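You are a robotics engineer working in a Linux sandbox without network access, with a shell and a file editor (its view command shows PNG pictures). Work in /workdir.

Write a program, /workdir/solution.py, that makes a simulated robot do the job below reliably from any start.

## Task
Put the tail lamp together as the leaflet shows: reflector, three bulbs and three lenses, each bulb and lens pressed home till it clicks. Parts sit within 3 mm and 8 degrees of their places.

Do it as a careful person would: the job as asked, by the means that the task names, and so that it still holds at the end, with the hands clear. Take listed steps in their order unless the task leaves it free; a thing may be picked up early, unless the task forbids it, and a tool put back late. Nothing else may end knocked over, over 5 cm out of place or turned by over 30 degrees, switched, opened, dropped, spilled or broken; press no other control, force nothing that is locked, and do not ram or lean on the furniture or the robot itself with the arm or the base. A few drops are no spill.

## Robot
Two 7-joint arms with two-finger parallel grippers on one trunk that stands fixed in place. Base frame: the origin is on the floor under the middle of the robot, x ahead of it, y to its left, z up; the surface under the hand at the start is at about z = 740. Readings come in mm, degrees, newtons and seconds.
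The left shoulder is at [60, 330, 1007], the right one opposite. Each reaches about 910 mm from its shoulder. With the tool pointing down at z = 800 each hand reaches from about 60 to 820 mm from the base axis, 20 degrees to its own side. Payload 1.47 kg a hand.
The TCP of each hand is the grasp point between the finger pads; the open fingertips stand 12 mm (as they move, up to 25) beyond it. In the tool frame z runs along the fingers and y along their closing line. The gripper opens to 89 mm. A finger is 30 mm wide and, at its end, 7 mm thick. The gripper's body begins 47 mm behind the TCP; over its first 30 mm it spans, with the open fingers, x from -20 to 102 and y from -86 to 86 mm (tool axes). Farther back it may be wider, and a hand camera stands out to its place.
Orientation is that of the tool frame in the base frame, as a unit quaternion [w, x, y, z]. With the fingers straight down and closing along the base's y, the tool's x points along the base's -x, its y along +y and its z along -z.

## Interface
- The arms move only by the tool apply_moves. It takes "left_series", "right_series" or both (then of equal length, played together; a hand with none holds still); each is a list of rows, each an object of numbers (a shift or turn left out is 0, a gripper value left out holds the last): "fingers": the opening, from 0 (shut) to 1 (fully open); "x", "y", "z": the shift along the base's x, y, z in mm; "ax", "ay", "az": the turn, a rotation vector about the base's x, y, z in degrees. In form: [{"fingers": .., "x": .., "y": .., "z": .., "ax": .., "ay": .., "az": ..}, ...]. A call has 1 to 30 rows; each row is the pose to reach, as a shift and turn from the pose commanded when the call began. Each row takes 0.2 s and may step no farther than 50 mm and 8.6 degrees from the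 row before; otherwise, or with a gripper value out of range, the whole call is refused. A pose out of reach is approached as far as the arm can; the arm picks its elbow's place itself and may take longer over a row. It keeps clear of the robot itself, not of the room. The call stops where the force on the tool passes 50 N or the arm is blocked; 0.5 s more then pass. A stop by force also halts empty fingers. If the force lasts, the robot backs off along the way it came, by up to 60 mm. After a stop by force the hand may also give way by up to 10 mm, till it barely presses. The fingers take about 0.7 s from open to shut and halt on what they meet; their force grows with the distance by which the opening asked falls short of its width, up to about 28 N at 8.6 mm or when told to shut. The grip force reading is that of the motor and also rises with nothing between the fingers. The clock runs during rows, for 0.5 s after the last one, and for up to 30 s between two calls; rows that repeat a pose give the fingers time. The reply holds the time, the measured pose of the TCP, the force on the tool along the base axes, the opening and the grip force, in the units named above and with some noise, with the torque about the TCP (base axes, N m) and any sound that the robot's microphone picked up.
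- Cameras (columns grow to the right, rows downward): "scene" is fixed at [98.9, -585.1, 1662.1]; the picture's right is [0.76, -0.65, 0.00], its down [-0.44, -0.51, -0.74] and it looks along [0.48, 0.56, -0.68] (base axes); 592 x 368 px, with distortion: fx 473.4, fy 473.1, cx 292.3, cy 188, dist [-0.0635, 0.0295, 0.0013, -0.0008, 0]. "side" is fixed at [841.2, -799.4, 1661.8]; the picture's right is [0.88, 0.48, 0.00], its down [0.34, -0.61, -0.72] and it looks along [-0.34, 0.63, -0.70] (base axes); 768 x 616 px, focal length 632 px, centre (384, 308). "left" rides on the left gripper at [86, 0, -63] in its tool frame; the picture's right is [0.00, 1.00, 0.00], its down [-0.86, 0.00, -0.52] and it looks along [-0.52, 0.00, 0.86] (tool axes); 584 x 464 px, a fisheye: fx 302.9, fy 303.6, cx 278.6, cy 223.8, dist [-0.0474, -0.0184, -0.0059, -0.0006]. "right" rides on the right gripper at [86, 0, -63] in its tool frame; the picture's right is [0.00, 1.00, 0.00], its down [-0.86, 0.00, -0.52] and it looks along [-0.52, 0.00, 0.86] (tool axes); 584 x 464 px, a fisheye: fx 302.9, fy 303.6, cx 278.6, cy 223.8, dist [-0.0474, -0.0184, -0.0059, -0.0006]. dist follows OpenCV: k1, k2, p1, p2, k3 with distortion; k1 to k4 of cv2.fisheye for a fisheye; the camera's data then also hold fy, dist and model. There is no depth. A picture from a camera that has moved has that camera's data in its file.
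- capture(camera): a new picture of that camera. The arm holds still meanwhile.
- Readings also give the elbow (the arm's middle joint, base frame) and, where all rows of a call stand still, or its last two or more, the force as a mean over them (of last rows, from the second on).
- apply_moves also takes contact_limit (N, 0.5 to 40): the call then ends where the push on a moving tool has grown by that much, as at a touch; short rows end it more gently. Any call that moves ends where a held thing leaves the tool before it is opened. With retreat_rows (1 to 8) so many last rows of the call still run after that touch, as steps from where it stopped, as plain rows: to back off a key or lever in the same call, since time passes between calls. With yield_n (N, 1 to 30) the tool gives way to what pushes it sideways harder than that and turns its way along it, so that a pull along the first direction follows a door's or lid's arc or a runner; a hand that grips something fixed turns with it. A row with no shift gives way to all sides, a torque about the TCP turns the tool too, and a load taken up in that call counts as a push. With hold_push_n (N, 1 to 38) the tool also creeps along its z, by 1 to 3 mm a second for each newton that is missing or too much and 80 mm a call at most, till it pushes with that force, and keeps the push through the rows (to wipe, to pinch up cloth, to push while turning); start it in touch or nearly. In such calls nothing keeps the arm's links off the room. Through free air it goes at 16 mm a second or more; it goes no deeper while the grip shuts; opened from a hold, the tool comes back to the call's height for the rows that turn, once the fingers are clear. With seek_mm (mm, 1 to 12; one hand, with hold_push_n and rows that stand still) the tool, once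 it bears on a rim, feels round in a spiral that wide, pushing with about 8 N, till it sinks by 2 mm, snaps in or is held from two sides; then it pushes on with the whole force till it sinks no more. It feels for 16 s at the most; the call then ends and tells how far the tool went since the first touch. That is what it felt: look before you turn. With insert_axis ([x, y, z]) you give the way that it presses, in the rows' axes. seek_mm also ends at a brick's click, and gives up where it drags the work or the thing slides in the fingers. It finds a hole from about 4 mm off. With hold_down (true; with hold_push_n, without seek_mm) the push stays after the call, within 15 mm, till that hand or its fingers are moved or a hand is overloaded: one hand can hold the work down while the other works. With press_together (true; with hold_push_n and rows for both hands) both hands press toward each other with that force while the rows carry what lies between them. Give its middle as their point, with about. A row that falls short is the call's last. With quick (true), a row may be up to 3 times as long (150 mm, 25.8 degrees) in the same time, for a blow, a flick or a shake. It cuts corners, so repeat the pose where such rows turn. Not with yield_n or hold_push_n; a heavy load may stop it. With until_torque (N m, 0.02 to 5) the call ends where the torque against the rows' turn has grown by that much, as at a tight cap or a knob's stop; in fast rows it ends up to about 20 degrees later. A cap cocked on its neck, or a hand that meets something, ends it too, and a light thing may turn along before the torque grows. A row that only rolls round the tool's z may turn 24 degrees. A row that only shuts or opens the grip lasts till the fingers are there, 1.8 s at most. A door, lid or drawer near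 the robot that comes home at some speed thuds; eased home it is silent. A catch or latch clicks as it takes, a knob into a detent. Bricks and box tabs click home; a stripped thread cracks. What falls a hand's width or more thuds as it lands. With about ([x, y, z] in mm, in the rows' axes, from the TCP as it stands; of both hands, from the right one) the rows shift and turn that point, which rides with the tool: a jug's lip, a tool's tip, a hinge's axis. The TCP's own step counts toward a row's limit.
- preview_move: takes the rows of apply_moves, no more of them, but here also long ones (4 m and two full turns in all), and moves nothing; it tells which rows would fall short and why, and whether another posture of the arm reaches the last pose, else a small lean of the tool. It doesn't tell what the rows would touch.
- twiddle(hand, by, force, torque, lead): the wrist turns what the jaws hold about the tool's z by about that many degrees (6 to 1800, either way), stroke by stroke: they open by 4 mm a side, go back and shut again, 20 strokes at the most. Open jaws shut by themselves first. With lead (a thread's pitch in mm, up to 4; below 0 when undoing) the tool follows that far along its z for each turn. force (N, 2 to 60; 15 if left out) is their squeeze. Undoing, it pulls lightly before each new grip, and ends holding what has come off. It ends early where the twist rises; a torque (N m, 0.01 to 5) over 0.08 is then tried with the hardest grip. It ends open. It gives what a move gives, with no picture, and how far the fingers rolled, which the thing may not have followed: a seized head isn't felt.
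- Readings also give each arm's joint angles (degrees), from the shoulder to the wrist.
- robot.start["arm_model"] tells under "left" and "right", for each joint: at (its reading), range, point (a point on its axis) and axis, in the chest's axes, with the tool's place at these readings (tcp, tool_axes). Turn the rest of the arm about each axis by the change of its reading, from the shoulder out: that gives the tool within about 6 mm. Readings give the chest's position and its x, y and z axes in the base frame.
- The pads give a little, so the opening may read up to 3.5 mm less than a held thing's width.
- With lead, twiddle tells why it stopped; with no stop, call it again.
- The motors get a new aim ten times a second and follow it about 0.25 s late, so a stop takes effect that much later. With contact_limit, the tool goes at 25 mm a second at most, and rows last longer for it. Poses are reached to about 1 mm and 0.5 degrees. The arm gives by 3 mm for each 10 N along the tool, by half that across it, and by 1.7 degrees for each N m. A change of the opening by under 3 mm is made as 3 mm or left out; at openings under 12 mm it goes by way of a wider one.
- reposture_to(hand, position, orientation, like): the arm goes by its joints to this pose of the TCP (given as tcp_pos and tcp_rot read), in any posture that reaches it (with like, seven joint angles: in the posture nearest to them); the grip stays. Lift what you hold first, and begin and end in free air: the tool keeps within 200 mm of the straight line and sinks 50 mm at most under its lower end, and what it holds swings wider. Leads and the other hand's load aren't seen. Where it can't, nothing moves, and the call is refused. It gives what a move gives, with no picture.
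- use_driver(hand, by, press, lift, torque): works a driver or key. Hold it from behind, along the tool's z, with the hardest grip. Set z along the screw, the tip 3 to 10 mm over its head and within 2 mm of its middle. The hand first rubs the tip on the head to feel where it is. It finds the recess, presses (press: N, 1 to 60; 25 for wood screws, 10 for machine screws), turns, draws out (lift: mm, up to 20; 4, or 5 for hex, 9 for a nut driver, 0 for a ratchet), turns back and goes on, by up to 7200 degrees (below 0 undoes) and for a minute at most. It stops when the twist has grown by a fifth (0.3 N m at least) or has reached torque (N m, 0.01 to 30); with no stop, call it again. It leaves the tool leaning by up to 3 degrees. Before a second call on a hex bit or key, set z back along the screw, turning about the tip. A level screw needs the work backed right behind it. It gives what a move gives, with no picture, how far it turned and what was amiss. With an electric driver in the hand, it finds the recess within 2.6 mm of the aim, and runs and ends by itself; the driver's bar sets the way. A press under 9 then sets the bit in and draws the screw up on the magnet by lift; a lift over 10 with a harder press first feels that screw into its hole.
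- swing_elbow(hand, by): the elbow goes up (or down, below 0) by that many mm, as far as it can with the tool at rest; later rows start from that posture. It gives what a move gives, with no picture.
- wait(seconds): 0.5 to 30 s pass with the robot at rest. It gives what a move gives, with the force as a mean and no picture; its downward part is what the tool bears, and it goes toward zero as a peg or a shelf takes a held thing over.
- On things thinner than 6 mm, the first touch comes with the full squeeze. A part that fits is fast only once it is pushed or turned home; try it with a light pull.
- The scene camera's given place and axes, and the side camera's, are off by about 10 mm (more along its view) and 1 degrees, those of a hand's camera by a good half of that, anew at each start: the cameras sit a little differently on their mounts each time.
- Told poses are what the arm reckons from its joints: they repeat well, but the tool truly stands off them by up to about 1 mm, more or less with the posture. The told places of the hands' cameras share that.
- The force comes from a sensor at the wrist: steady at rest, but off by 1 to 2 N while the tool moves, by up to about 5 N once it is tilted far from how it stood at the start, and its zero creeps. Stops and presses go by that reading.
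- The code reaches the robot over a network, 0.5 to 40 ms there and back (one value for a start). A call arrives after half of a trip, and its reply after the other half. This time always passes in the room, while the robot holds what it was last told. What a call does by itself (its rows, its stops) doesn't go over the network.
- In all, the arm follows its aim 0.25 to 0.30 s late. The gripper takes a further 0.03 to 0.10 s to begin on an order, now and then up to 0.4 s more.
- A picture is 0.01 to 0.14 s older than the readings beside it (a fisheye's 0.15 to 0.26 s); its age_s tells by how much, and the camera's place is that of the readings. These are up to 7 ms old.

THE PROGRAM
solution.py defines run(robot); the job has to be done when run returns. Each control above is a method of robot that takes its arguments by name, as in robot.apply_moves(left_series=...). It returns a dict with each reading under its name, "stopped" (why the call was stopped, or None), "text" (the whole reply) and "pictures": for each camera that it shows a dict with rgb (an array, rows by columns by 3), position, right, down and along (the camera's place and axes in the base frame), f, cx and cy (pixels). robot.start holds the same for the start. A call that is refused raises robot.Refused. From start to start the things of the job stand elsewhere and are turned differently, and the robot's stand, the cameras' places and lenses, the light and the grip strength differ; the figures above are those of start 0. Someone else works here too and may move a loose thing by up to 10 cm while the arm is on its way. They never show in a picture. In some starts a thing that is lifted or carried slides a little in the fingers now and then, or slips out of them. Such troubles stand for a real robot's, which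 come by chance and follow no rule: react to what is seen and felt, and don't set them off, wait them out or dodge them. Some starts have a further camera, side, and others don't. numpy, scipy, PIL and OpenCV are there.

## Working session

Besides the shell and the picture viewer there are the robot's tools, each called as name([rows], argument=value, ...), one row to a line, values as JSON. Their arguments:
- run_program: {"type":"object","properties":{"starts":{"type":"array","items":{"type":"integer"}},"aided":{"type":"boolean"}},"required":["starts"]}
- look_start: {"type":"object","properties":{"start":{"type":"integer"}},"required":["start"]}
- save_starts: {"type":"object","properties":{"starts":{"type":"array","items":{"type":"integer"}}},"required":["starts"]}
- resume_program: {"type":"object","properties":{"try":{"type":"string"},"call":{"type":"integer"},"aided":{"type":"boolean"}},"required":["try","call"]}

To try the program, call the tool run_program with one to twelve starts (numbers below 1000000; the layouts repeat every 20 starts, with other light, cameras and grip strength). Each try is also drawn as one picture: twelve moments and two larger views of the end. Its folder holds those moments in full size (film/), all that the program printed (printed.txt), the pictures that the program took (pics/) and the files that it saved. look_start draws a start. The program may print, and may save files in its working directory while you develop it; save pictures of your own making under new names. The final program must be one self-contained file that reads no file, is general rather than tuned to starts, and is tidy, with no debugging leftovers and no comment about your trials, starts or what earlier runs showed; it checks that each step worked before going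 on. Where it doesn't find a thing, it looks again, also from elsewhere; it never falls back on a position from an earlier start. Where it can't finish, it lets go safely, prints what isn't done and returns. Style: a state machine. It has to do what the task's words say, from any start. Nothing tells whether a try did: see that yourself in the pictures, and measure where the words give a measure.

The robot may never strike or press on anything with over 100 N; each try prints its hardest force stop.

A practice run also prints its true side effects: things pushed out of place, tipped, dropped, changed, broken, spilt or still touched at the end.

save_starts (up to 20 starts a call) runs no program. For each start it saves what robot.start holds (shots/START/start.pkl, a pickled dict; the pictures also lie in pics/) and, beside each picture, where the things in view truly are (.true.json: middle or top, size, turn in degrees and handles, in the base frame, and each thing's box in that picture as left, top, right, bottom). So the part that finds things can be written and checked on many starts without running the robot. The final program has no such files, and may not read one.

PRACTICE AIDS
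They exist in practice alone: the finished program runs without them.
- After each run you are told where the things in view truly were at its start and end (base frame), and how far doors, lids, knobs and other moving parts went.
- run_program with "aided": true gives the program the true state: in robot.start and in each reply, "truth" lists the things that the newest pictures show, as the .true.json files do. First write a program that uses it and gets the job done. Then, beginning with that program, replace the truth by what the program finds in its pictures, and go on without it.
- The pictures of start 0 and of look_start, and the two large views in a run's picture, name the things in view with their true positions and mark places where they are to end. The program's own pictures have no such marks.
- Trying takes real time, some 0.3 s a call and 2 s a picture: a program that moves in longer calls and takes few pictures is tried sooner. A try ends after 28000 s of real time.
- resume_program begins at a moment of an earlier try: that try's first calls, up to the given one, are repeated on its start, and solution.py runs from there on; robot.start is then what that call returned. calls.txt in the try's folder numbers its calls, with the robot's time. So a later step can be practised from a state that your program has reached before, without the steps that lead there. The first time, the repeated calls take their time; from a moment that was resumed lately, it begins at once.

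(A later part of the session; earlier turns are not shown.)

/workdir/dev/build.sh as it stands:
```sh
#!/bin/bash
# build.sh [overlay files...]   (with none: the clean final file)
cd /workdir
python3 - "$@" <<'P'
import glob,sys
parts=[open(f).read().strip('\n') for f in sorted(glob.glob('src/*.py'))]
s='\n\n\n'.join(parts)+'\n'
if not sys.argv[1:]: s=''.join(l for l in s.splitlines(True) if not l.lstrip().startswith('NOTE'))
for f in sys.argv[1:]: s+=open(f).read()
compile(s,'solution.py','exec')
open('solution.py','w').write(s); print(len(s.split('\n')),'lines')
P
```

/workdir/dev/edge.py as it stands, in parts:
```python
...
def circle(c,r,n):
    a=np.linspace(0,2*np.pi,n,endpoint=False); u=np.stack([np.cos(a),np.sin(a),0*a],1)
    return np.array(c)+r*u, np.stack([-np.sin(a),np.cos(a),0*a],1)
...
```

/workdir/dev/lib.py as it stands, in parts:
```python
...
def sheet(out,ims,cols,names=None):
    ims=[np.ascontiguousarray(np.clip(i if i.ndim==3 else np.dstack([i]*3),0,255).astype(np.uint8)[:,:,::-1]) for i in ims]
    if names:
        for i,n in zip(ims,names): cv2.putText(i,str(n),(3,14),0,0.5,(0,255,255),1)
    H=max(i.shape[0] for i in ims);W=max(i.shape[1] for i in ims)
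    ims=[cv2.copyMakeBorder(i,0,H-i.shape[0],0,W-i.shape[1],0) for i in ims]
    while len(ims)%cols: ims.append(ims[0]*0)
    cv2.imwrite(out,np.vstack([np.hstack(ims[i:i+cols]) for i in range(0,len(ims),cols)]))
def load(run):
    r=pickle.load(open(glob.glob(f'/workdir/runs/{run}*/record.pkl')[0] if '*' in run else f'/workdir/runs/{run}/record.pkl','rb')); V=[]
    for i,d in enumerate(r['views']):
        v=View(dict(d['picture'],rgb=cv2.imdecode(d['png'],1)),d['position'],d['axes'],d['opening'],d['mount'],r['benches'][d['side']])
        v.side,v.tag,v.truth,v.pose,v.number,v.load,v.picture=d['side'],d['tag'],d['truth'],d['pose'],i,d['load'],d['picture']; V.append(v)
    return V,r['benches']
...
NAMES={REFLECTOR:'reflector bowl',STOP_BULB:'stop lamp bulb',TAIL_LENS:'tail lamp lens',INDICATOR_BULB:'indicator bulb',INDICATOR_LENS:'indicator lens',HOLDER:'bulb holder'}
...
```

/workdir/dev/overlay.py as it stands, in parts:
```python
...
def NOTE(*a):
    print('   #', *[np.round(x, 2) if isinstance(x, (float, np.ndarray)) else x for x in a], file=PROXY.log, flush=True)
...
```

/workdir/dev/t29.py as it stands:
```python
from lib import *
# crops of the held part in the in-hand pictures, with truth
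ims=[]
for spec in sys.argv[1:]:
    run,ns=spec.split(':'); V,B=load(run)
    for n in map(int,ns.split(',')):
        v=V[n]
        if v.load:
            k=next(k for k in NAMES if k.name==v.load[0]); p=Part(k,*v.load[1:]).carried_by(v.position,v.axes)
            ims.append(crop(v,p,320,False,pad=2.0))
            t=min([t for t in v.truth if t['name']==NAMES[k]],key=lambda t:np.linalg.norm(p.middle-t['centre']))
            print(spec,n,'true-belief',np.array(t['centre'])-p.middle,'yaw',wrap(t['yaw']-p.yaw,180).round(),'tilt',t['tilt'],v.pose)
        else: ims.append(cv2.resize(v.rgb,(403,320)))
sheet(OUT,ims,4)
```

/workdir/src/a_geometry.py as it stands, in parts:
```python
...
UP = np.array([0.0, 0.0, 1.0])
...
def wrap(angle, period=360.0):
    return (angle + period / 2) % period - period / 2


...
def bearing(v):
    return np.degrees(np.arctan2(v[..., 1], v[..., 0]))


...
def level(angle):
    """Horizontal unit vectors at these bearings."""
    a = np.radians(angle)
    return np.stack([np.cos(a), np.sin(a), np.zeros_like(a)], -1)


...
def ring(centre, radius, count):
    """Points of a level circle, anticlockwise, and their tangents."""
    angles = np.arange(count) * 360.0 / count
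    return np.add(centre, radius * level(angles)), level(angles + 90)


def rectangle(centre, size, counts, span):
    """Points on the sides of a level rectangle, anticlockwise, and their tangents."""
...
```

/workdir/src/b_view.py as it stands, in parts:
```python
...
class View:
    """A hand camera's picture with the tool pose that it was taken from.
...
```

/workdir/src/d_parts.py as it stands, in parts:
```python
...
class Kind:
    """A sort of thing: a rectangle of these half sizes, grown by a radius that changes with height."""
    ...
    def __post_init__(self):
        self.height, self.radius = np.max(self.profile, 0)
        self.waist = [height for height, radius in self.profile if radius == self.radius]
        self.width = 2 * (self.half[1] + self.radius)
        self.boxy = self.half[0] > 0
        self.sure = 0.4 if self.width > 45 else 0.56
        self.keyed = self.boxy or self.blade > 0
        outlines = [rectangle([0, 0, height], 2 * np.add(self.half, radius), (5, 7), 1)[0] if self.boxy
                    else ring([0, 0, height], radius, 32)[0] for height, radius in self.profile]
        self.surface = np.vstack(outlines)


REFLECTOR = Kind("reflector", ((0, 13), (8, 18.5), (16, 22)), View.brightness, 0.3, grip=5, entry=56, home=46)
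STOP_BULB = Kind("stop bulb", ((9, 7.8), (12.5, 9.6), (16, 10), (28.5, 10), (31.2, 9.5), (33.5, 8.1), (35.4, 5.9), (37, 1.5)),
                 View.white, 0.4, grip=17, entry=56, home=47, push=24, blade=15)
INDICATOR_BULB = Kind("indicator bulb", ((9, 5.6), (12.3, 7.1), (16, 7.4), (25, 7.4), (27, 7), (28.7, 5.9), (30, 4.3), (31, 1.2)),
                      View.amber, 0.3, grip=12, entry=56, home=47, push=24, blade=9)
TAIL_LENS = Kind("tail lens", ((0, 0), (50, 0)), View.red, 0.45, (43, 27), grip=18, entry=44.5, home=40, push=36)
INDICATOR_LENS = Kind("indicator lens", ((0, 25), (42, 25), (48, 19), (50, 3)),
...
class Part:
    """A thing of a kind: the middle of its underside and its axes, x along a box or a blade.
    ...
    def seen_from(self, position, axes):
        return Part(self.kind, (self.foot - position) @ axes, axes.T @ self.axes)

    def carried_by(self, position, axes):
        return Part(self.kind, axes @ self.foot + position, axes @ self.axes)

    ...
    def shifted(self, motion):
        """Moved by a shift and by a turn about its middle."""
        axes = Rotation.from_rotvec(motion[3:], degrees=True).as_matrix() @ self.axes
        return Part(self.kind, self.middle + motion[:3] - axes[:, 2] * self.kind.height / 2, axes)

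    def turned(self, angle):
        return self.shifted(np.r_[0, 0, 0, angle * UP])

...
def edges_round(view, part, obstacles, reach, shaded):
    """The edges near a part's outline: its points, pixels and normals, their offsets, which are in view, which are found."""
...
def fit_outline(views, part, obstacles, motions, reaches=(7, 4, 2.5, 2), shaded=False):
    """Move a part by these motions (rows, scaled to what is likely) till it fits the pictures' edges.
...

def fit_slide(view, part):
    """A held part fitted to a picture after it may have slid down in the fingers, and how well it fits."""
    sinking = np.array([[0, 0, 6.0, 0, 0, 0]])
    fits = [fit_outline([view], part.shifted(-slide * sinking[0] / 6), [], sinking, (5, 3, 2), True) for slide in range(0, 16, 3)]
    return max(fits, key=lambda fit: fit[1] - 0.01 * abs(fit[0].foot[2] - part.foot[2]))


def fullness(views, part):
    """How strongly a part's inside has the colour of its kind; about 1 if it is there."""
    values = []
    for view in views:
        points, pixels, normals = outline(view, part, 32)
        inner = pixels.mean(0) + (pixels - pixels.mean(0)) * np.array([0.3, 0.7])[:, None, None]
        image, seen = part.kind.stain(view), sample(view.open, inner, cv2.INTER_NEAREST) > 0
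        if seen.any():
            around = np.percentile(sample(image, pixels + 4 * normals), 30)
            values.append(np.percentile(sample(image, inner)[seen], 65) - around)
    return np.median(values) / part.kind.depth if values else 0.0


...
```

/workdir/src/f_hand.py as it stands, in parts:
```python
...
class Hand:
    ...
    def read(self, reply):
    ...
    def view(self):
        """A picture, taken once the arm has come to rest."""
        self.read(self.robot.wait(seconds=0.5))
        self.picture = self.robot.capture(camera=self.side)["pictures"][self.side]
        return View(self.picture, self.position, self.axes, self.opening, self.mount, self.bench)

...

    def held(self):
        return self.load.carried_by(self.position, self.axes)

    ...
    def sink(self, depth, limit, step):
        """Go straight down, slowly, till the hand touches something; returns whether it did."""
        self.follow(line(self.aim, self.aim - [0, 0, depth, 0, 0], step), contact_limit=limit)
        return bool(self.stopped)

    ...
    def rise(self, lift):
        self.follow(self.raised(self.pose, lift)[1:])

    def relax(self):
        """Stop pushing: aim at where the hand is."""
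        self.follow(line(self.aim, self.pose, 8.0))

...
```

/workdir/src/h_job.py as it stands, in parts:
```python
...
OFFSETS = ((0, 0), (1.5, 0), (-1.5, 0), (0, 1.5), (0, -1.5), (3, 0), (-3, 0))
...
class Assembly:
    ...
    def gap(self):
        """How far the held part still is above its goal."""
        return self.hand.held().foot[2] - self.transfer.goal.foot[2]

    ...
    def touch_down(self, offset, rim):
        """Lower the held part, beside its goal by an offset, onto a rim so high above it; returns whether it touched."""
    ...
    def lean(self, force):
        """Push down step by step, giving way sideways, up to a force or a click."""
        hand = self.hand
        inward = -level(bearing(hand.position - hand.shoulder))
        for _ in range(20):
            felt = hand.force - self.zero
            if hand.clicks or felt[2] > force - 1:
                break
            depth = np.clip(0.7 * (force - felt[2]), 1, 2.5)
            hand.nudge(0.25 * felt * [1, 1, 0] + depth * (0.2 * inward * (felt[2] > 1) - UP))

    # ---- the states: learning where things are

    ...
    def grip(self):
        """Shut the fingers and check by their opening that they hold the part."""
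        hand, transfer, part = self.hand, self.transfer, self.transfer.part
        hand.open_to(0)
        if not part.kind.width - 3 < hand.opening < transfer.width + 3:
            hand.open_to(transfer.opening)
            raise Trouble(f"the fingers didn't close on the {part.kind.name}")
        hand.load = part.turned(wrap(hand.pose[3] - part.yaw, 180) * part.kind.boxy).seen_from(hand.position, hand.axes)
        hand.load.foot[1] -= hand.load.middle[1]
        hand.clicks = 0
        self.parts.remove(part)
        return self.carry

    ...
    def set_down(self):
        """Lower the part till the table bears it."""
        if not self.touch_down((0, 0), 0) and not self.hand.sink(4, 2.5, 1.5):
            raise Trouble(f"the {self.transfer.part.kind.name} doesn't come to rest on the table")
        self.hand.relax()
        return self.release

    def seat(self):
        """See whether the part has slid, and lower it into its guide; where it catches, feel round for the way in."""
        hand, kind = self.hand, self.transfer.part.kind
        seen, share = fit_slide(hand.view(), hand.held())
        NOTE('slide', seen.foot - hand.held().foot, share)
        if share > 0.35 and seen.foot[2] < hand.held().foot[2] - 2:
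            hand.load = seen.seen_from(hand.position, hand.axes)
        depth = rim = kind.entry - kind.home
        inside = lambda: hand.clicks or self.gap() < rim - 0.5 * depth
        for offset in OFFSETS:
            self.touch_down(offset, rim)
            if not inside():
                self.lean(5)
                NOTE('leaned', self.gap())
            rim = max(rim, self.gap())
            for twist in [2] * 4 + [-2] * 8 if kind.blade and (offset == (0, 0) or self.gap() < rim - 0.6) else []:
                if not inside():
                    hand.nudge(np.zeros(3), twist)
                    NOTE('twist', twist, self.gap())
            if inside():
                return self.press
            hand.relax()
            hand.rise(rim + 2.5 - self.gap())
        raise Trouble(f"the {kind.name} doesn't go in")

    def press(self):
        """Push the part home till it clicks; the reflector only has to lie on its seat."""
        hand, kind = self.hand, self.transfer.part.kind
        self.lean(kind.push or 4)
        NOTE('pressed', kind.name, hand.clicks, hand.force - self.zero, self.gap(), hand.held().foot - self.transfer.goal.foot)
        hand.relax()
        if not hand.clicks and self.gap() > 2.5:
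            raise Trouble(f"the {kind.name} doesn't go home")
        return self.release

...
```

View /workdir/pics/v1.png

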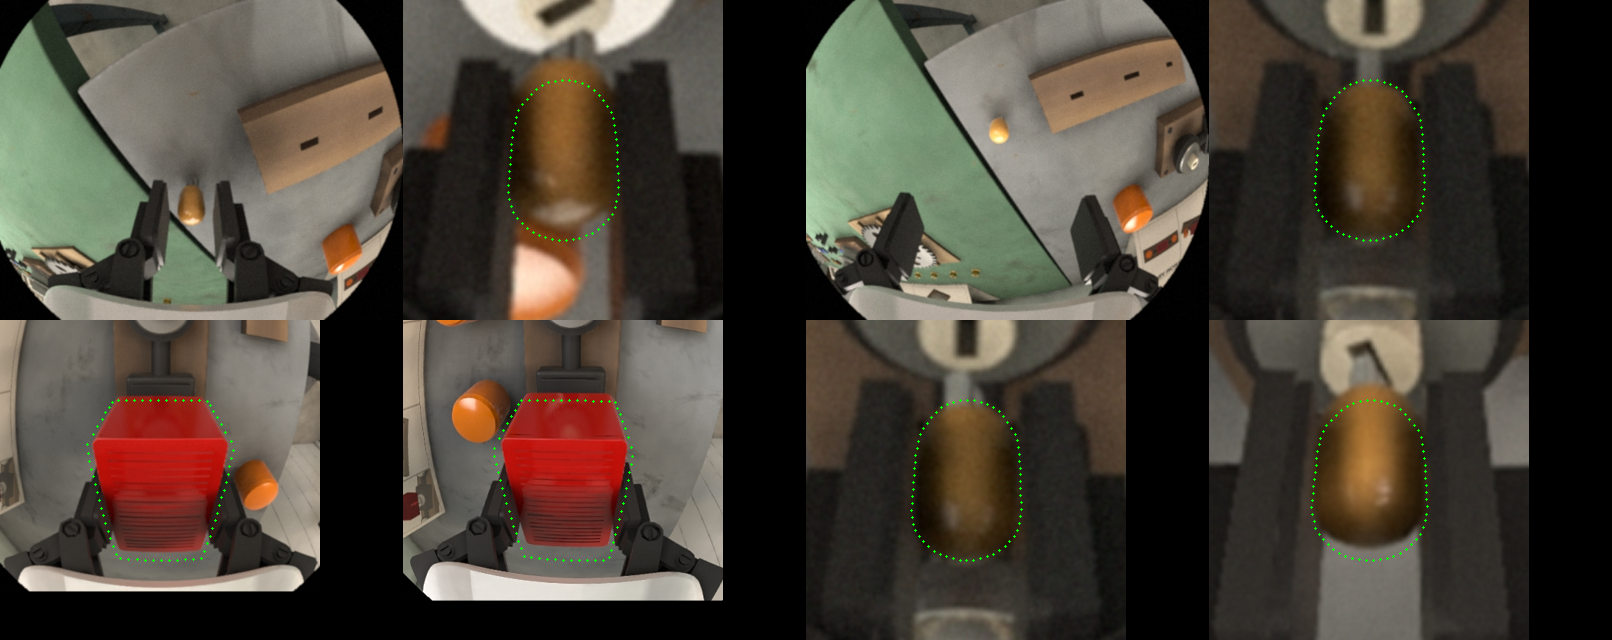

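```bash
cd /workdir/dev && grep -il "slipped" ../runs/*/printed.txt; ls ../runs | tr '\n' ' '; cat > t31.py <<'E'
from lib import *
import collections
def cases(pats):
  for path in sorted(sum([glob.glob(f'/workdir/runs/{r}*/record.pkl') for r in pats],[])):
    run=path.split('/')[-2]; V,B=load(run)
    for v in V:
        if not v.load or not v.truth or v.tag.startswith('grip'): continue
        k=next(k for k in NAMES if k.name==v.load[0]); p=Part(k,*v.load[1:]).carried_by(v.position,v.axes)
        T=[t for t in v.truth if t['name']==NAMES[k]]
        if not T: continue
        t=min(T,key=lambda t:np.linalg.norm(p.middle-t['centre']))
        yield run,v,p,t
if __name__=='__main__':
  E=collections.defaultdict(list)
  for run,v,p,t in cases(sys.argv[1:]):
    a=level(v.pose[3]); e=np.array(t['centre'])-p.middle; e=np.array([e@a,e[2]])
    M=np.array([[*(6*a),0,0,0],[0,0,6.,0,0,0]])
    fits=[fit_outline([v],p.shifted(np.r_[s*UP+x*a,0,0,0]),[],M,(5,3,2,2),True) for s,x in((0,0),(-4,0),(-8,0),(-12,0),(0,-4),(0,4),(0,-8),(0,8))]
    f,sh=max(fits,key=lambda f:f[1]-0.01*np.linalg.norm(f[0].foot-p.foot)); d=f.foot-p.foot; d=np.array([d@a,d[2]])
    E[p.kind.name].append(np.r_[d-e,d,sh])
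    if np.linalg.norm(e)>2.3 or np.linalg.norm(d-e)>3: print(run,v.number,p.kind.name,'true',e.round(1),'fit',d.round(1),'%.2f'%sh)
  for k,e in E.items(): e=np.array(e); print(k,len(e),'mean',e.mean(0),'sd',e.std(0))
E
python3 t31.py 012 013 018
```

```text
002_start0 003_start0 004_start0 005_start0 006_start0 007_start0 008_start0 008_start3 009_start0 009_start4 010_start0 010_start1 010_start10 010_start13 010_start2 010_start5 010_start6 010_start7 010_start8 010_start9 011_start1 011_start10 011_start2 011_start3 011_start5 011_start6 011_start7 011_start9 012_start0 012_start1 012_start2 012_start4 013_start10 013_start11 013_start12 013_start13 013_start14 013_start15 013_start4 013_start5 013_start6 013_start7 013_start8 013_start9 014_start5 015_start5 016_start6 017_start6 018_start10 018_start12 018_start5 018_start9 012_start0 22 reflector true [-0.1 -0.2] fit [-11.2   0.8] 0.70
012_start0 54 tail lens true [-0.2  0.1] fit [ 2.9 -8.7] 0.73
012_start1 54 tail lens true [-0.1 -6.1] fit [-0.4 -6.8] 0.58
012_start2 22 reflector true [ 0.4 -0.5] fit [5.7 2.9] 0.57
012_start2 49 indicator bulb true [-2.4  0.3] fit [-3.3  0.6] 1.00
012_start2 54 tail lens true [-0.6 -5.6] fit [-0.3 -5.6] 0.58
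013_start10 23 reflector true [-0.5 -0. ] fit [7.9 0.7] 0.56
013_start10 59 tail lens true [-1.2  0.2] fit [ 2.2 -7. ] 0.61
013_start11 23 reflector true [-0.3 -0.3] fit [-11.7   3.3] 0.80
013_start11 59 tail lens true [-0.5 -0.2] fit [ 2.6 -9.7] 0.74
013_start12 34 reflector true [-1.6  1.5] fit [1.8 5.5] 0.65
013_start12 44 stop bulb true [-0.2 -1.3] fit [-0.9  2.2] 0.91
013_start13 17 reflector true [-0.5  1. ] fit [ 5.2 -2.8] 0.54
013_start14 23 reflector true [-1.4  0.7] fit [ 7.3 -5. ] 0.63
013_start14 59 tail lens true [ -1.1 -10.5] fit [ -0.5 -10.9] 0.69
013_start15 32 stop bulb true [0.9 0.8] fit [-3.4  4.3] 0.73
013_start4 23 reflector true [-0.4  1.1] fit [-9.2 -0.4] 0.64
013_start5 23 reflector true [ 1.1 -0. ] fit [-6.2  3.8] 0.58
013_start6 23 reflector true [-1.  -0.5] fit [2.7 3.7] 0.72
013_start6 33 stop bulb true [-0.9  2.1] fit [-0.3  0.5] 1.00
013_start8 23 reflector true [-0.3 -0. ] fit [ 4.2 -2.9] 0.74
013_start8 53 indicator bulb true [-0.8 -1.1] fit [ 2.  -4.6] 0.81
013_start8 59 tail lens true [-0.4  0.8] fit [  3.7 -10.8] 0.71
013_start9 23 reflector true [-0.6  0.1] fit [ 5.3 -2.8] 0.74
018_start10 22 reflector true [-0.9  0.3] fit [ 5.2 -2.7] 0.71
018_start10 31 stop bulb true [-2.   1.1] fit [ 1.  -0.9] 0.84
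018_start10 54 tail lens true [-2.3  0.6] fit [ 2.5 -8.2] 0.59
018_start12 22 reflector true [-0.6 -0.4] fit [ 9.2 -5.9] 0.72
018_start12 49 indicator bulb true [-4.5  1.4] fit [ 1.4 -6.2] 0.79
018_start12 63 tail lens true [0.  0.3] fit [ 1.9 -6.6] 0.69
018_start5 22 reflector true [-0.5 -0.4] fit [ 5.7 -4.5] 0.75
018_start5 31 stop bulb true [-0.   0.7] fit [ 2.  -1.7] 0.83
018_start5 54 tail lens true [-0.4  0.2] fit [ 2.9 -8.2] 0.69
018_start5 59 indicator lens true [-2.   0.1] fit [ 1.  -1.7] 0.81
018_start9 54 tail lens true [-0.3 -0. ] fit [ 3.3 -8.7] 0.74
reflector 19 mean [ 1.65 -0.68  1.22 -0.46  0.68] sd [6.46 3.21 6.22 3.19 0.11]
stop bulb 17 mean [-0.4   0.53 -0.3   0.81  0.9 ] sd [1.54 1.74 1.23 1.58 0.06]
indicator bulb 29 mean [ 0.88 -1.19  0.55 -0.91  0.93] sd [1.33 1.54 1.18 1.49 0.09]
tail lens 12 mean [ 2.29 -6.04  1.73 -7.66  0.66] sd [1.74 3.98 1.52 2.66 0.06]
indicator lens 21 mean [ 0.45  0.51 -0.25  0.61  0.76] sd [0.91 1.34 0.91 1.24 0.08]
```

```bash
cd /workdir/dev && cat > t32.py <<'E'
from t31 import *
E=collections.defaultdict(list)
for run,v,p,t in cases(sys.argv[1:]):
    a=level(v.pose[3]); e=np.array(t['centre'])-p.middle; e=np.array([e@a,e[2]])
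    if p.kind.blade: way,starts=a,range(-9,10,3)
    else: way,starts=-UP,range(0,16,3)
    M=np.r_[6*way,0,0,0][None]
    fits=[fit_outline([v],p.shifted(s*M[0]/6),[],M,(5,3,2),True) for s in starts]
    f,sh=max(fits,key=lambda f:f[1]-0.01*np.linalg.norm(f[0].foot-p.foot)); d=(f.foot-p.foot)@way
    E[p.kind.name].append('%s/%d (%.1f %.1f) %.1f %.2f'%(run.replace('_start',':'),v.number,*e,d,sh))
for k,e in E.items(): print(k); print(' | '.join(e))
E
python3 t32.py 012 013 018
```

```text
reflector
012:0/22 (-0.1 -0.2) 0.5 0.51 | 012:1/22 (-0.1 -0.1) -0.1 0.51 | 012:2/22 (0.4 -0.5) 0.0 0.51 | 013:10/23 (-0.5 -0.0) -0.4 0.43 | 013:11/23 (-0.3 -0.3) 0.4 0.57 | 013:12/34 (-1.6 1.5) 0.1 0.53 | 013:13/17 (-0.5 1.0) -0.1 0.47 | 013:14/23 (-1.4 0.7) 0.9 0.43 | 013:15/23 (-0.4 0.9) -0.1 0.95 | 013:4/23 (-0.4 1.1) -0.0 0.45 | 013:5/23 (1.1 -0.0) -0.2 0.50 | 013:6/23 (-1.0 -0.5) -0.1 0.59 | 013:7/23 (-0.2 1.0) 0.4 0.52 | 013:8/23 (-0.3 -0.0) 0.1 0.56 | 013:9/23 (-0.6 0.1) -0.0 0.60 | 018:10/22 (-0.9 0.3) -0.1 0.60 | 018:12/22 (-0.6 -0.4) 0.7 0.58 | 018:5/22 (-0.5 -0.4) 0.1 0.59 | 018:9/22 (-0.2 0.1) 0.0 0.76
stop bulb
012:0/31 (0.9 0.5) 0.7 0.97 | 012:1/31 (1.6 0.8) 0.6 0.94 | 012:2/31 (0.4 -1.6) 0.9 0.91 | 013:10/33 (0.6 0.3) 0.5 0.88 | 013:11/33 (-0.6 -0.6) 0.1 0.97 | 013:12/44 (-0.2 -1.3) 0.4 0.88 | 013:13/27 (1.1 0.1) 0.2 0.97 | 013:14/33 (-0.4 0.6) -0.1 0.97 | 013:15/32 (0.9 0.8) -5.4 0.65 | 013:4/33 (0.2 0.6) 0.1 0.94 | 013:6/33 (-0.9 2.1) -0.0 1.00 | 013:7/33 (-0.1 -0.1) 0.3 0.81 | 013:8/33 (-0.6 0.6) 0.2 0.97 | 018:10/31 (-2.0 1.1) -0.2 0.90 | 018:12/31 (0.3 -0.2) 0.2 0.85 | 018:5/31 (-0.0 0.7) 0.0 0.79 | 018:9/31 (0.6 0.3) 0.2 0.93
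indicator bulb
012:0/40 (-1.2 0.4) -1.0 1.00 | 012:0/49 (0.3 0.5) -0.1 0.96 | 012:1/40 (-0.0 0.1) -1.1 1.00 | 012:1/49 (-0.3 0.8) -0.6 0.93 | 012:2/40 (0.6 -0.4) 0.8 0.96 | 012:2/49 (-2.4 0.3) -2.7 1.00 | 013:10/43 (-1.7 1.2) 0.3 1.00 | 013:10/53 (0.4 0.4) 0.6 0.96 | 013:11/43 (-0.5 0.2) 0.1 0.92 | 013:11/53 (-0.3 1.5) -0.2 0.86 | 013:12/54 (0.5 1.0) 0.2 1.00 | 013:12/64 (0.5 -0.1) 0.4 0.88 | 013:13/37 (0.2 0.5) 0.5 0.96 | 013:14/43 (0.7 -1.2) -0.0 0.89 | 013:14/53 (-0.0 0.4) 0.1 0.93 | 013:4/43 (0.3 0.9) 0.1 1.00 | 013:4/53 (0.4 -0.6) -0.2 0.92 | 013:7/43 (-0.7 1.0) 0.1 1.00 | 013:8/43 (0.2 -0.8) 0.5 0.81 | 013:8/53 (-0.8 -1.1) -0.3 0.68 | 018:10/40 (-1.5 0.8) 0.4 1.00 | 018:10/49 (-0.5 0.4) -0.3 0.78 | 018:12/40 (0.0 0.4) -0.5 1.00 | 018:12/49 (-4.5 1.4) -4.2 0.62 | 018:12/58 (0.6 0.3) -0.4 0.81 | 018:5/40 (1.3 -0.3) 0.4 1.00 | 018:5/49 (-0.2 0.2) -0.8 0.56 | 018:9/40 (-0.6 -0.1) 0.3 1.00 | 018:9/49 (0.0 0.2) 0.5 0.93
tail lens
012:0/54 (-0.2 0.1) 0.5 0.50 | 012:1/54 (-0.1 -6.1) 7.6 0.58 | 012:2/54 (-0.6 -5.6) 6.0 0.58 | 013:10/59 (-1.2 0.2) 0.5 0.48 | 013:11/59 (-0.5 -0.2) 0.6 0.52 | 013:14/59 (-1.1 -10.5) 11.3 0.65 | 013:4/59 (0.4 0.9) 0.6 0.62 | 013:8/59 (-0.4 0.8) 0.6 0.47 | 018:10/54 (-2.3 0.6) 0.6 0.48 | 018:12/63 (0.0 0.3) 0.6 0.48 | 018:5/54 (-0.4 0.2) 0.9 0.41 | 018:9/54 (-0.3 -0.0) 0.1 0.42
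indicator lens
012:0/59 (-0.2 0.8) -1.1 0.88 | 012:0/64 (-0.9 0.1) 0.2 0.72 | 012:2/59 (-0.0 0.8) -0.2 0.84 | 012:2/64 (-1.2 -0.4) 0.5 0.73 | 013:10/65 (-0.3 0.0) 0.0 0.74 | 013:11/65 (-0.6 1.1) 0.1 0.74 | 013:11/71 (-0.6 -0.3) -1.0 0.84 | 013:14/75 (0.1 -0.5) -0.1 0.40 | 013:14/81 (0.1 0.1) -1.5 0.82 | 013:4/76 (-1.7 -0.5) 1.6 0.63 | 013:4/82 (-0.5 -0.2) -1.5 0.75 | 013:8/65 (-0.8 -0.8) 0.2 0.81 | 013:8/71 (-1.1 -0.7) 0.0 0.65 | 018:10/59 (0.2 0.1) -0.6 0.74 | 018:10/64 (-0.3 -0.1) -1.1 0.47 | 018:12/68 (-0.3 0.8) 0.0 0.79 | 018:12/73 (-0.5 0.2) -0.9 0.93 | 018:5/59 (-2.0 0.1) 0.4 0.72 | 018:5/64 (-1.7 0.1) -0.7 0.62 | 018:9/59 (-0.8 0.4) 0.4 0.72 | 018:9/64 (-1.5 0.8) 2.5 0.64
```

```bash
cd /workdir/dev && python3 t29.py 013_start15:32 018_start9:54,64,22 018_start5:54,49 013_start4:76 013_start14:75 >/dev/null
```

```text
(no output)
```

View /workdir/pics/v1.png

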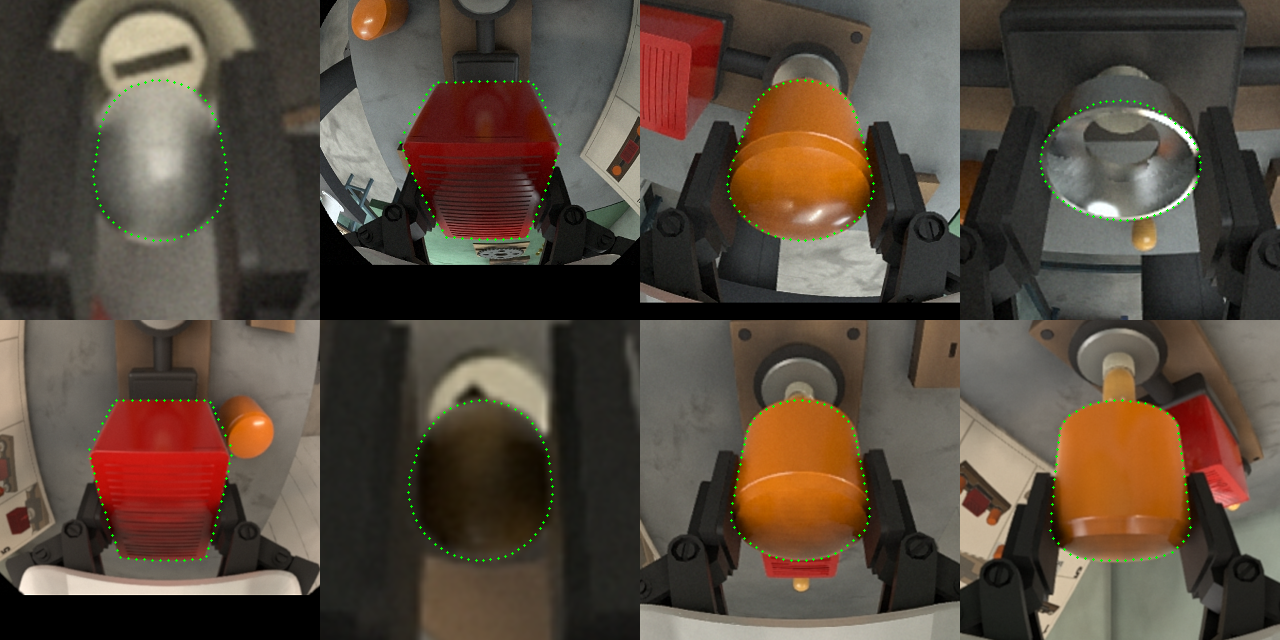

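```bash
cd /workdir/dev && cat > t33.py <<'E'
from t31 import *
C=[(r,v,p,t) for r,v,p,t in cases(['012','013','018']) if p.kind is TAIL_LENS]
for half,prof in (((43,27),((0,0),(50,0))),((43,27),((0,0),(48,0),(50,-4))),((43,27),((0,0),(48.5,0),(50,-6))),((43,27),((0,0),(47,0),(50,-3))),((43,27),((0,0),(49,0),(50,-1))),((43,27),((0,0),(48,0),(49,-1),(50,-6))),((43,27),((0,0),(49,-0.7),(50,-6))),((43,26.5),((0,0),(49,0),(50,-6)))):
    K=Kind('tail lens',prof,View.red,0.45,half); o=[]
    for r,v,p,t in C:
        q=Part(K,p.foot,p.axes); M=np.array([[0,0,-6.,0,0,0]])
        f,sh=max([fit_outline([v],q.shifted(s*M[0]/6),[],M,(5,3,2),True) for s in range(0,16,3)],key=lambda f:f[1]-0.01*abs(f[0].foot[2]-q.foot[2]))
        o.append((q.foot[2]-f.foot[2],sh))
    o=np.array(o); print(half,prof,o[:,0].round(1),o[:,1].mean().round(2))
E
python3 t33.py
```

```text
(43, 27) ((0, 0), (50, 0)) [ 0.5  7.6  6.   0.5  0.6 11.3  0.6  0.6  0.6  0.6  0.9  0.1] 0.52
(43, 27) ((0, 0), (48, 0), (50, -4)) [ 0.4  8.2  3.8  0.5  0.8  9.2 -1.3  0.5  0.5  0.5  0.8  0.1] 0.42
(43, 27) ((0, 0), (48.5, 0), (50, -6)) [ 0.4  8.2  4.2  0.4  0.7  9.7 -0.8  0.5  0.5  0.6  1.   0.2] 0.43
(43, 27) ((0, 0), (47, 0), (50, -3)) [ 0.6  8.2  6.7  0.5  0.6  9.4 -2.4  0.5  0.5  0.5  0.8  0.1] 0.39
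(43, 27) ((0, 0), (49, 0), (50, -1)) [ 0.4  6.   5.5  0.5  0.3 10.6 -0.2  0.4  0.5  0.4  1.   0.1] 0.49
(43, 27) ((0, 0), (48, 0), (49, -1), (50, -6)) [ 0.4  8.2  4.   0.4  0.8  9.6 -1.3  0.5  0.6  0.5  0.8  0.1] 0.42
(43, 27) ((0, 0), (49, -0.7), (50, -6)) [ 0.5  8.2  4.2  0.5  0.7  9.8 -2.   0.5  0.6  0.4  0.9  0. ] 0.43
(43, 26.5) ((0, 0), (49, 0), (50, -6)) [ 0.5  8.2  4.7  0.5  0.8 10.2 -1.7  0.6  0.6  0.3  0.8  0.3] 0.44
```

```bash
cd /workdir/dev && cat > t34.py <<'E'
from t31 import *
ims=[]
for run,n in (('018_start9',54),('018_start5',54),('013_start8',59)):
    V,B=load(run); v=V[n]; k=TAIL_LENS; p=Part(k,*v.load[1:]).carried_by(v.position,v.axes)
    pts,px,nr,off,seen,found=edges_round(v,p,[],5,True)
    im=v.rgb.copy(); im[v.open==0]=im[v.open==0]*0.6+[0,0,60]
    c=px.mean(0).round().astype(int); x0,y0=c[0]-130,min(c[1]-130,464-260); im=cv2.resize(im[y0:y0+260,x0:x0+260],None,fx=2,fy=2,interpolation=cv2.INTER_CUBIC)
    for q,e,s,f in zip(px,px+off[:,None]*nr,seen,found):
        cv2.circle(im,tuple(((q-[x0,y0])*2+.5).round().astype(int).tolist()),1,(0,255,0) if s else (120,120,120),-1)
        if f: cv2.circle(im,tuple(((e-[x0,y0])*2+.5).round().astype(int).tolist()),1,(255,255,0),-1)
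    ims.append(im); print(np.where(found,off,np.nan).round(1))
sheet(OUT,ims,3)
E
python3 t34.py
```

```text
[-3.9  nan  nan  nan  nan  nan  nan  nan  nan  nan  nan -0.5  nan  nan  nan  nan  nan  nan  nan  nan  nan  nan  nan  nan -0.2  nan  nan  nan  nan  nan  nan  nan  nan  nan -0.3  nan  nan  nan  nan
  nan  nan  nan  nan -5.  -0.8 -0.4 -0.1  0.5  0.1  0.1  0.2  0.3  0.2  0.3 -0.  -1.9  nan -5.8  nan  nan  nan  nan  nan  nan]
[-4.   nan  nan  nan  nan  nan  nan  nan  nan  nan  nan  nan -2.1  nan  nan  nan  nan  nan  nan  nan  nan  nan  nan  nan  nan  nan  nan  nan  nan  nan  nan  nan  nan  nan  nan  nan  nan  0.9 -3.7
 -4.2 -3.7 -2.9 -2.6 -2.6 -2.2 -2.4  0.8  1.   0.9  0.9  0.8  0.9  0.8  0.9  0.8  0.5  0.1 -3.4  nan -3.7 -4.4 -4.8  nan  nan]
[-3.1 -0.5  nan  nan  nan  nan  nan  nan  nan  nan  nan  nan -0.1  nan  nan  nan  nan  nan  nan  nan  nan  nan  nan  nan  nan -1.2  nan  nan  nan  nan  nan  nan  nan  nan  nan  nan -2.3  nan  nan
  nan  nan  nan -4.1 -3.9 -4.1  0.   0.5  0.5  0.6  0.4  0.5  0.6  0.8  0.8  0.6  0.7  nan -5.3 -5.4  nan  nan  nan  nan  nan]
```

View /workdir/pics/v1.png

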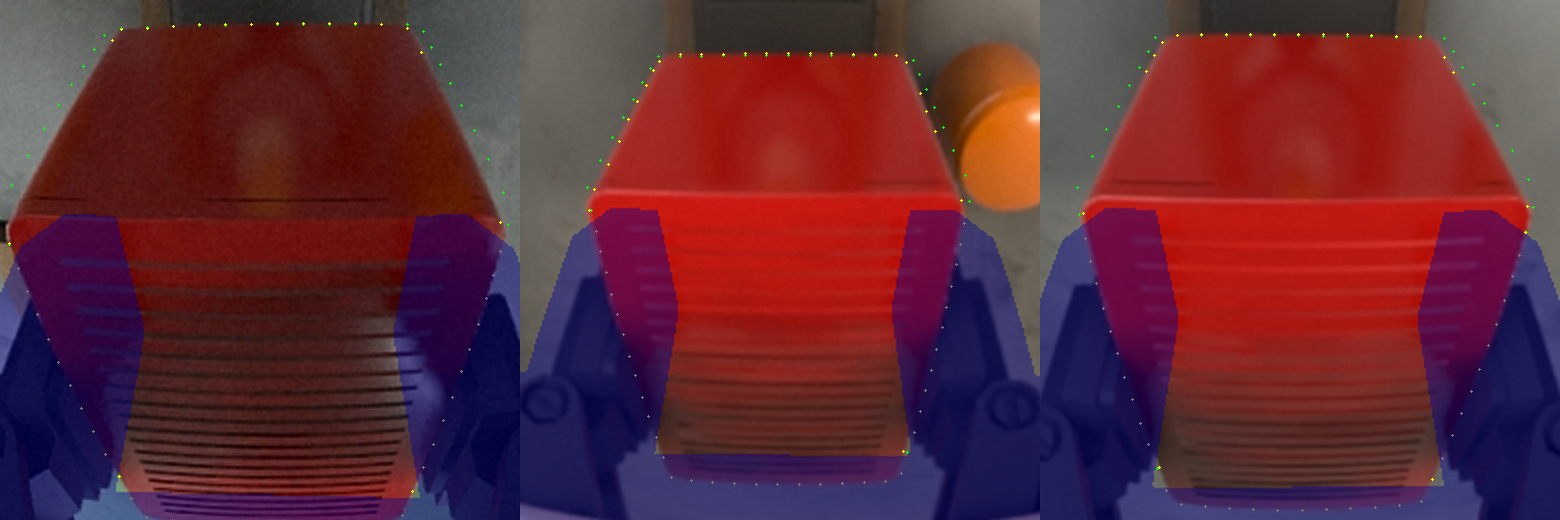

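```bash
cd /workdir && python3 - <<'E'
p='src/d_parts.py'; s=open(p).read()
old=s[s.index("        outlines = [rectangle([0, 0, height], 2 * np.add"):s.index("\n\nREFLECTOR = Kind(")]
new='''        round_it = ring(np.zeros(3), 1, 32)[0]
        core = np.sign(round_it.round(6)) * [*self.half, 0]
        self.surface = np.vstack([core + radius * round_it + height * UP for height, radius in self.profile])
'''
s=s.replace(old,new); open(p,'w').write(s)
E
cd dev; cat > t33.py <<'E'
from t31 import *
C=[(r,v,p,t) for r,v,p,t in cases(['012','013','018']) if p.kind is TAIL_LENS]
for R in (2,3,4,5,6):
  for prof in (((0,R),(50,R)),((0,R),(49,R),(50,R-1))):
    half=(43-R,27-R)
    K=Kind('tail lens',prof,View.red,0.45,half); o=[]
    for r,v,p,t in C:
        q=Part(K,p.foot,p.axes); M=np.array([[0,0,-6.,0,0,0]])
        f,sh=max([fit_outline([v],q.shifted(s*M[0]/6),[],M,(5,3,2),True) for s in range(0,16,3)],key=lambda f:f[1]-0.01*abs(f[0].foot[2]-q.foot[2]))
        o.append((q.foot[2]-f.foot[2],sh))
    o=np.array(o); print(half,prof,o[:,0].round(1),o[:,1].mean().round(2))
E
python3 t33.py
```

```text
(41, 25) ((0, 2), (50, 2)) [ 0.5  7.4  5.8  0.5  0.6 11.3  0.6  0.6  0.6  0.7  0.9  0.1] 0.57
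(41, 25) ((0, 2), (49, 2), (50, 1)) [ 0.5  6.2  5.1  0.4  0.6 10.6 -0.3  0.4  0.6  0.4  0.9  0. ] 0.54
(40, 24) ((0, 3), (50, 3)) [ 0.5  7.5  5.7  0.6  0.7 11.3  0.7  0.5  0.6  0.7  0.9  0.2] 0.76
(40, 24) ((0, 3), (49, 3), (50, 2)) [ 0.6  6.5  4.9  0.4  0.7 10.6 -0.1  0.6  0.5  0.5  0.9  0.1] 0.7
(39, 23) ((0, 4), (50, 4)) [ 0.5  7.9  5.6  0.6  0.8 11.2  0.7  0.6  0.6  0.6  1.   0.2] 0.91
(39, 23) ((0, 4), (49, 4), (50, 3)) [ 0.6  8.2  4.8  0.5  0.8 10.6  0.   0.5  0.6  0.6  1.   0. ] 0.86
(38, 22) ((0, 5), (50, 5)) [ 0.5  8.2  5.7  0.6  0.8 11.2  0.3  0.7  0.6  0.7  1.   0.3] 0.86
(38, 22) ((0, 5), (49, 5), (50, 4)) [ 0.6  8.3  4.8  0.6  0.7 10.5 -0.6  0.7  0.7  0.7  1.   0.2] 0.78
(37, 21) ((0, 6), (50, 6)) [ 0.6  8.3  5.5  0.6  0.9 11.2  0.3  0.7  0.7  0.8  1.1  0.1] 0.64
(37, 21) ((0, 6), (49, 6), (50, 5)) [ 0.6  8.5  4.6  0.6  0.8 10.5 -0.7  0.7  0.8  0.6  1.1  0.4] 0.57
```

```bash
cd /workdir && sed -i 's/TAIL_LENS = Kind("tail lens", ((0, 0), (50, 0)), View.red, 0.45, (43, 27)/TAIL_LENS = Kind("tail lens", ((0, 4), (50, 4)), View.red, 0.45, (39, 23)/' src/d_parts.py && cd dev && cat > t32.py <<'E'
from t31 import *
E=collections.defaultdict(list)
for run,v,p,t in cases(sys.argv[1:]):
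    a=level(v.pose[3]); e=np.array(t['centre'])-p.middle; e=np.array([e@a,e[2]])
    if p.kind.blade: way,starts=a,(0,-3,3,-6,6,-9,9)
    else: way,starts=-UP,range(0,16,3)
    M=np.r_[6*way,0,0,0][None]
    fits=[fit_outline([v],p.shifted(s*M[0]/6),[],M,(5,3,2),True) for s in starts]
    f,sh=max(fits,key=lambda f:f[1]-0.01*np.linalg.norm(f[0].foot-p.foot)); d=(f.foot-p.foot)@way
    s0=fit_outline([v],p,[],M,(3,),True)[1]
    far=max([(f[1],(f[0].foot-p.foot)@way) for f in fits if np.linalg.norm(f[0].foot-p.foot)>2],default=(0,0))
    if far[0]>s0-0.1: E[p.kind.name].append('%s/%d (%.1f %.1f) best %.1f %.2f, far %.1f %.2f unslid %.2f'%(run.replace('_start',':'),v.number,*e,d,sh,far[1],far[0],s0))
for k,e in E.items(): print(k); print('\n'.join(e))
E
python3 t32.py 012 013 018; python3 t31.py 012 013 018 | grep -i "lens"
```

```text
reflector
012:0/22 (-0.1 -0.2) best 0.5 0.51, far 13.1 0.58 unslid 0.43
012:1/22 (-0.1 -0.1) best -0.1 0.51, far 13.9 0.57 unslid 0.43
012:2/22 (0.4 -0.5) best 0.0 0.51, far 14.7 0.52 unslid 0.45
013:10/23 (-0.5 -0.0) best -0.4 0.43, far 12.7 0.45 unslid 0.48
013:11/23 (-0.3 -0.3) best 0.4 0.57, far 15.0 0.61 unslid 0.50
013:12/34 (-1.6 1.5) best 0.1 0.53, far 15.3 0.61 unslid 0.49
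013:13/17 (-0.5 1.0) best -0.1 0.47, far 12.3 0.45 unslid 0.51
013:14/23 (-1.4 0.7) best 0.9 0.43, far 14.2 0.43 unslid 0.35
013:4/23 (-0.4 1.1) best -0.0 0.45, far 14.9 0.59 unslid 0.36
013:5/23 (1.1 -0.0) best -0.2 0.50, far 11.8 0.51 unslid 0.38
013:6/23 (-1.0 -0.5) best -0.1 0.59, far 15.0 0.48 unslid 0.50
013:7/23 (-0.2 1.0) best 0.4 0.52, far 9.9 0.52 unslid 0.43
013:8/23 (-0.3 -0.0) best 0.1 0.56, far 13.3 0.44 unslid 0.47
013:9/23 (-0.6 0.1) best -0.0 0.60, far 14.8 0.57 unslid 0.55
018:10/22 (-0.9 0.3) best -0.1 0.60, far 14.2 0.47 unslid 0.56
018:12/22 (-0.6 -0.4) best 0.7 0.58, far 14.8 0.55 unslid 0.36
018:9/22 (-0.2 0.1) best 0.0 0.76, far 14.0 0.64 unslid 0.62
stop bulb
012:1/31 (1.6 0.8) best 0.6 0.94, far -4.3 0.67 unslid 0.57
012:2/31 (0.4 -1.6) best 0.9 0.91, far -10.3 0.77 unslid 0.58
013:15/32 (0.9 0.8) best -5.4 0.65, far -5.4 0.65 unslid 0.50
indicator bulb
012:1/40 (-0.0 0.1) best -1.1 1.00, far -7.2 0.18 unslid 0.21
012:2/49 (-2.4 0.3) best -2.7 1.00, far -2.7 1.00 unslid 0.14
018:12/49 (-4.5 1.4) best -4.2 0.62, far -4.2 0.62 unslid 0.08
018:5/49 (-0.2 0.2) best -0.8 0.56, far 2.6 0.45 unslid 0.29
tail lens
012:1/54 (-0.1 -6.1) best 7.9 0.91, far 8.3 0.91 unslid 0.40
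012:2/54 (-0.6 -5.6) best 5.6 0.97, far 5.6 0.97 unslid 0.41
013:14/59 (-1.1 -10.5) best 11.2 0.86, far 11.2 0.86 unslid 0.39
indicator lens
013:4/76 (-1.7 -0.5) best 1.6 0.63, far 9.3 0.37 unslid 0.34
018:10/64 (-0.3 -0.1) best -1.1 0.47, far 3.7 0.36 unslid 0.30
018:9/64 (-1.5 0.8) best 2.5 0.64, far 3.1 0.64 unslid 0.52
012_start1 54 tail lens true [-0.1 -6.1] fit [-0.5 -6.7] 0.91
012_start2 54 tail lens true [-0.6 -5.6] fit [-0.3 -5.5] 0.84
013_start14 59 tail lens true [ -1.1 -10.5] fit [ -0.6 -10.8] 0.84
018_start10 54 tail lens true [-2.3  0.6] fit [-0.1 -0.6] 0.97
018_start5 59 indicator lens true [-2.   0.1] fit [ 1.  -1.7] 0.81
tail lens 12 mean [ 0.41 -0.69 -0.14 -2.31  0.92] sd [0.72 0.59 0.27 3.31 0.05]
indicator lens 21 mean [ 0.45  0.51 -0.25  0.61  0.76] sd [0.91 1.34 0.91 1.24 0.08]
```

```bash
cd /workdir && grep -h -A1 "# touch" runs/01[238]_*/log.txt | grep "# touch" | awk '{for(i=1;i<=NF;i++) if($i ~ /\)$/){print $(i+1); break}}' | sort -n | uniq -c | tr '\n' ' '; python3 - <<'E'
p='src/d_parts.py'; s=open(p).read()
old=s[s.index("def fit_slide"):s.index("def fullness")]
new='''def fit_slide(view, part):
    """A held part where a picture clearly shows that it has slid to between the pads, or else as it is.

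    A bulb is too small to show its distance, so it is taken to hang as low as before.
    """
    ways = np.array([[*level(bearing(part.middle - view.eye)), 0, 0, 0], [*UP, 0, 0, 0]])[:1 if part.kind.blade else 2]
    fits = []
    for way, slide in itertools.product(ways, range(-12, 13, 3)):
        seen, share = fit_outline([view], part.shifted(slide * way), [], 6 * ways, (5, 3, 2, 2), True)
        slide = np.linalg.norm(seen.foot - part.foot)
        fits.append((share, part) if slide < 2.3 else (share - 0.2 - 0.01 * slide, seen))
    return max([(0.25, part), *fits], key=lambda fit: fit[0])[1]


'''
s=s.replace(old,new); open(p,'w').write(s)
p='src/h_job.py'; s=open(p).read()
old=s[s.index("        seen, share = fit_slide(hand.view()"):s.index("            if not inside():\n                self.lean(5)")]
new='''        if kind.push:
            NOTE('before slide', hand.held().foot)
            hand.hold(fit_slide(hand.view(), hand.held()))
            NOTE('after slide', hand.held().foot)
        depth = rim = kind.entry - kind.home
        inside = lambda: hand.clicks or self.gap() < rim - 0.5 * depth
        for offset in OFFSETS:
            self.touch_down(offset, rim)
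            if kind.blade and self.gap() > depth + 2:
                hand.hold(hand.held().shifted(np.r_[(depth - self.gap()) * UP, 0, 0, 0]))
                hand.rise(10)
                return self.seat
'''
s=s.replace(old,new)
s=s.replace('''"""See whether the part has slid, and lower it into its guide; where it catches, feel round for the way in."""''',
'''"""See whether the part has slid, and lower it into its guide; where it catches, feel round for the way in.

        A bulb that touches early hangs lower than was thought, and is looked at again.
        """''')
s=s.replace('''        hand.load = part.turned(wrap(hand.pose[3] - part.yaw, 180) * part.kind.boxy).seen_from(hand.position, hand.axes)
''','''        hand.hold(part.turned(wrap(hand.pose[3] - part.yaw, 180) * part.kind.boxy))
''')
s=s.replace('''        self.lean(kind.push or 4)
        NOTE('pressed', kind.name, hand.clicks, hand.force - self.zero, self.gap(), hand.held().foot - self.transfer.goal.foot)
        hand.relax()
        if not hand.clicks and self.gap() > 2.5:
''','''        withstood = self.lean(kind.push or 4)
        NOTE('pressed', kind.name, hand.clicks, hand.force - self.zero, self.gap(), hand.held().foot - self.transfer.goal.foot)
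        hand.relax()
        if not hand.clicks and (self.gap() > 2.5 or kind.push and withstood):
''')
s=s.replace('''        """Push down step by step, giving way sideways, up to a force or a click."""''','''        """Push down step by step, giving way sideways, up to a force or a click; returns whether either came."""''')
s=s.replace('''            if hand.clicks or felt[2] > force - 1:
                break
''','''            if hand.clicks or felt[2] > force - 1:
                return True
''')
s=s.replace('''depth * (0.2 * inward * (felt[2] > 1) - UP))
''','''depth * (0.2 * inward * (felt[2] > 1) - UP))
        return False
''')
s=s.replace("not self.hand.sink(4, 2.5, 1.5)","not self.hand.sink(12, 2.5, 1.5)")
open(p,'w').write(s)
p='src/f_hand.py'; s=open(p).read()
s=s.replace('''    def held(self):''','''    def hold(self, part):
        self.load = part.seen_from(self.position, self.axes)

    def held(self):''')
open(p,'w').write(s)
E
cd dev; cat > t32.py <<'E'
from t31 import *
n=0
for run,v,p,t in cases(sys.argv[1:]):
    if not p.kind.push: continue
    a=level(v.pose[3]); e=np.array(t['centre'])-p.middle; e=np.array([e@a,e[2]]); t0=time.time()
    f=fit_slide(v,p); d=f.foot-p.foot; n+=1
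    if f is not p or np.linalg.norm(e)>2.5: print(run,v.number,p.kind.name,e.round(1),np.round([d@a,d[2]],1),'%.1fs'%(time.time()-t0))
print(n)
E
python3 t32.py 012 013 018
```

```text
      1 -3.1       1 -0.1      63 0       2 0.0       1 0.2       1 0.3       2 0.4       1 0.5       1 0.61       1 0.8       3 0.9       1 1.0       1 1.01       1 1.09       2 1.1       1 1.2       1 1.21       2 1.3       7 1.4       1 1.41       1 3.0       1 3.1       3 3.3       1 3.4       1 3.6       2 3.8       1 4.2       1 4.5       1 4.6       1 6.6       1 6.7       1 7.1       1 7.2       1 7.4       1 7.6       1 7.62       1 7.7       1 7.8       1 7.9       2 8.0       1 8.1       2 8.2       1 8.4       1 9.21       1 9.3       1 9.6       3 9.9       2 10.4 012_start1 54 tail lens [-0.1 -6.1] [-0.5 -6.7] 0.2s
012_start2 49 indicator bulb [-2.4  0.3] [-2.7  0. ] 0.1s
012_start2 54 tail lens [-0.6 -5.6] [-0.3 -5.5] 0.2s
013_start14 59 tail lens [ -1.1 -10.5] [ -0.6 -10.8] 0.3s
018_start10 64 indicator lens [-0.3 -0.1] [-1.3  2.5] 0.2s
018_start12 49 indicator bulb [-4.5  1.4] [-4.2  0. ] 0.1s
79
```

```bash
cd /workdir && python3 - <<'E'
p='src/d_parts.py'; s=open(p).read()
old=s[s.index("    fits = []\n    for way, slide in"):s.index("def fullness")]
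new='''    fits = [(0.25, part)]
    for way, step in itertools.product(ways, range(-12, 13, 3)):
        seen, share = fit_outline([view], part.shifted(step * way), [], 6 * ways, (5, 3, 2, 2), True)
        slide = np.linalg.norm(seen.foot - part.foot)
        if seen.foot[2] < part.foot[2] + 1.5:
            fits.append((share, part) if slide < 2.3 else (share - 0.2 - 0.01 * slide, seen))
    return max(fits, key=lambda fit: fit[0])[1]


'''
s=s.replace(old,new); open(p,'w').write(s)
E
cd dev; python3 t32.py 012 013 018; ./build.sh dev/overlay.py
```

```text
012_start1 54 tail lens [-0.1 -6.1] [-0.5 -6.7] 0.3s
012_start2 49 indicator bulb [-2.4  0.3] [-2.7  0. ] 0.1s
012_start2 54 tail lens [-0.6 -5.6] [-0.3 -5.5] 0.3s
013_start14 59 tail lens [ -1.1 -10.5] [ -0.6 -10.8] 0.2s
018_start12 49 indicator bulb [-4.5  1.4] [-4.2  0. ] 0.1s
79
1742 lines
```

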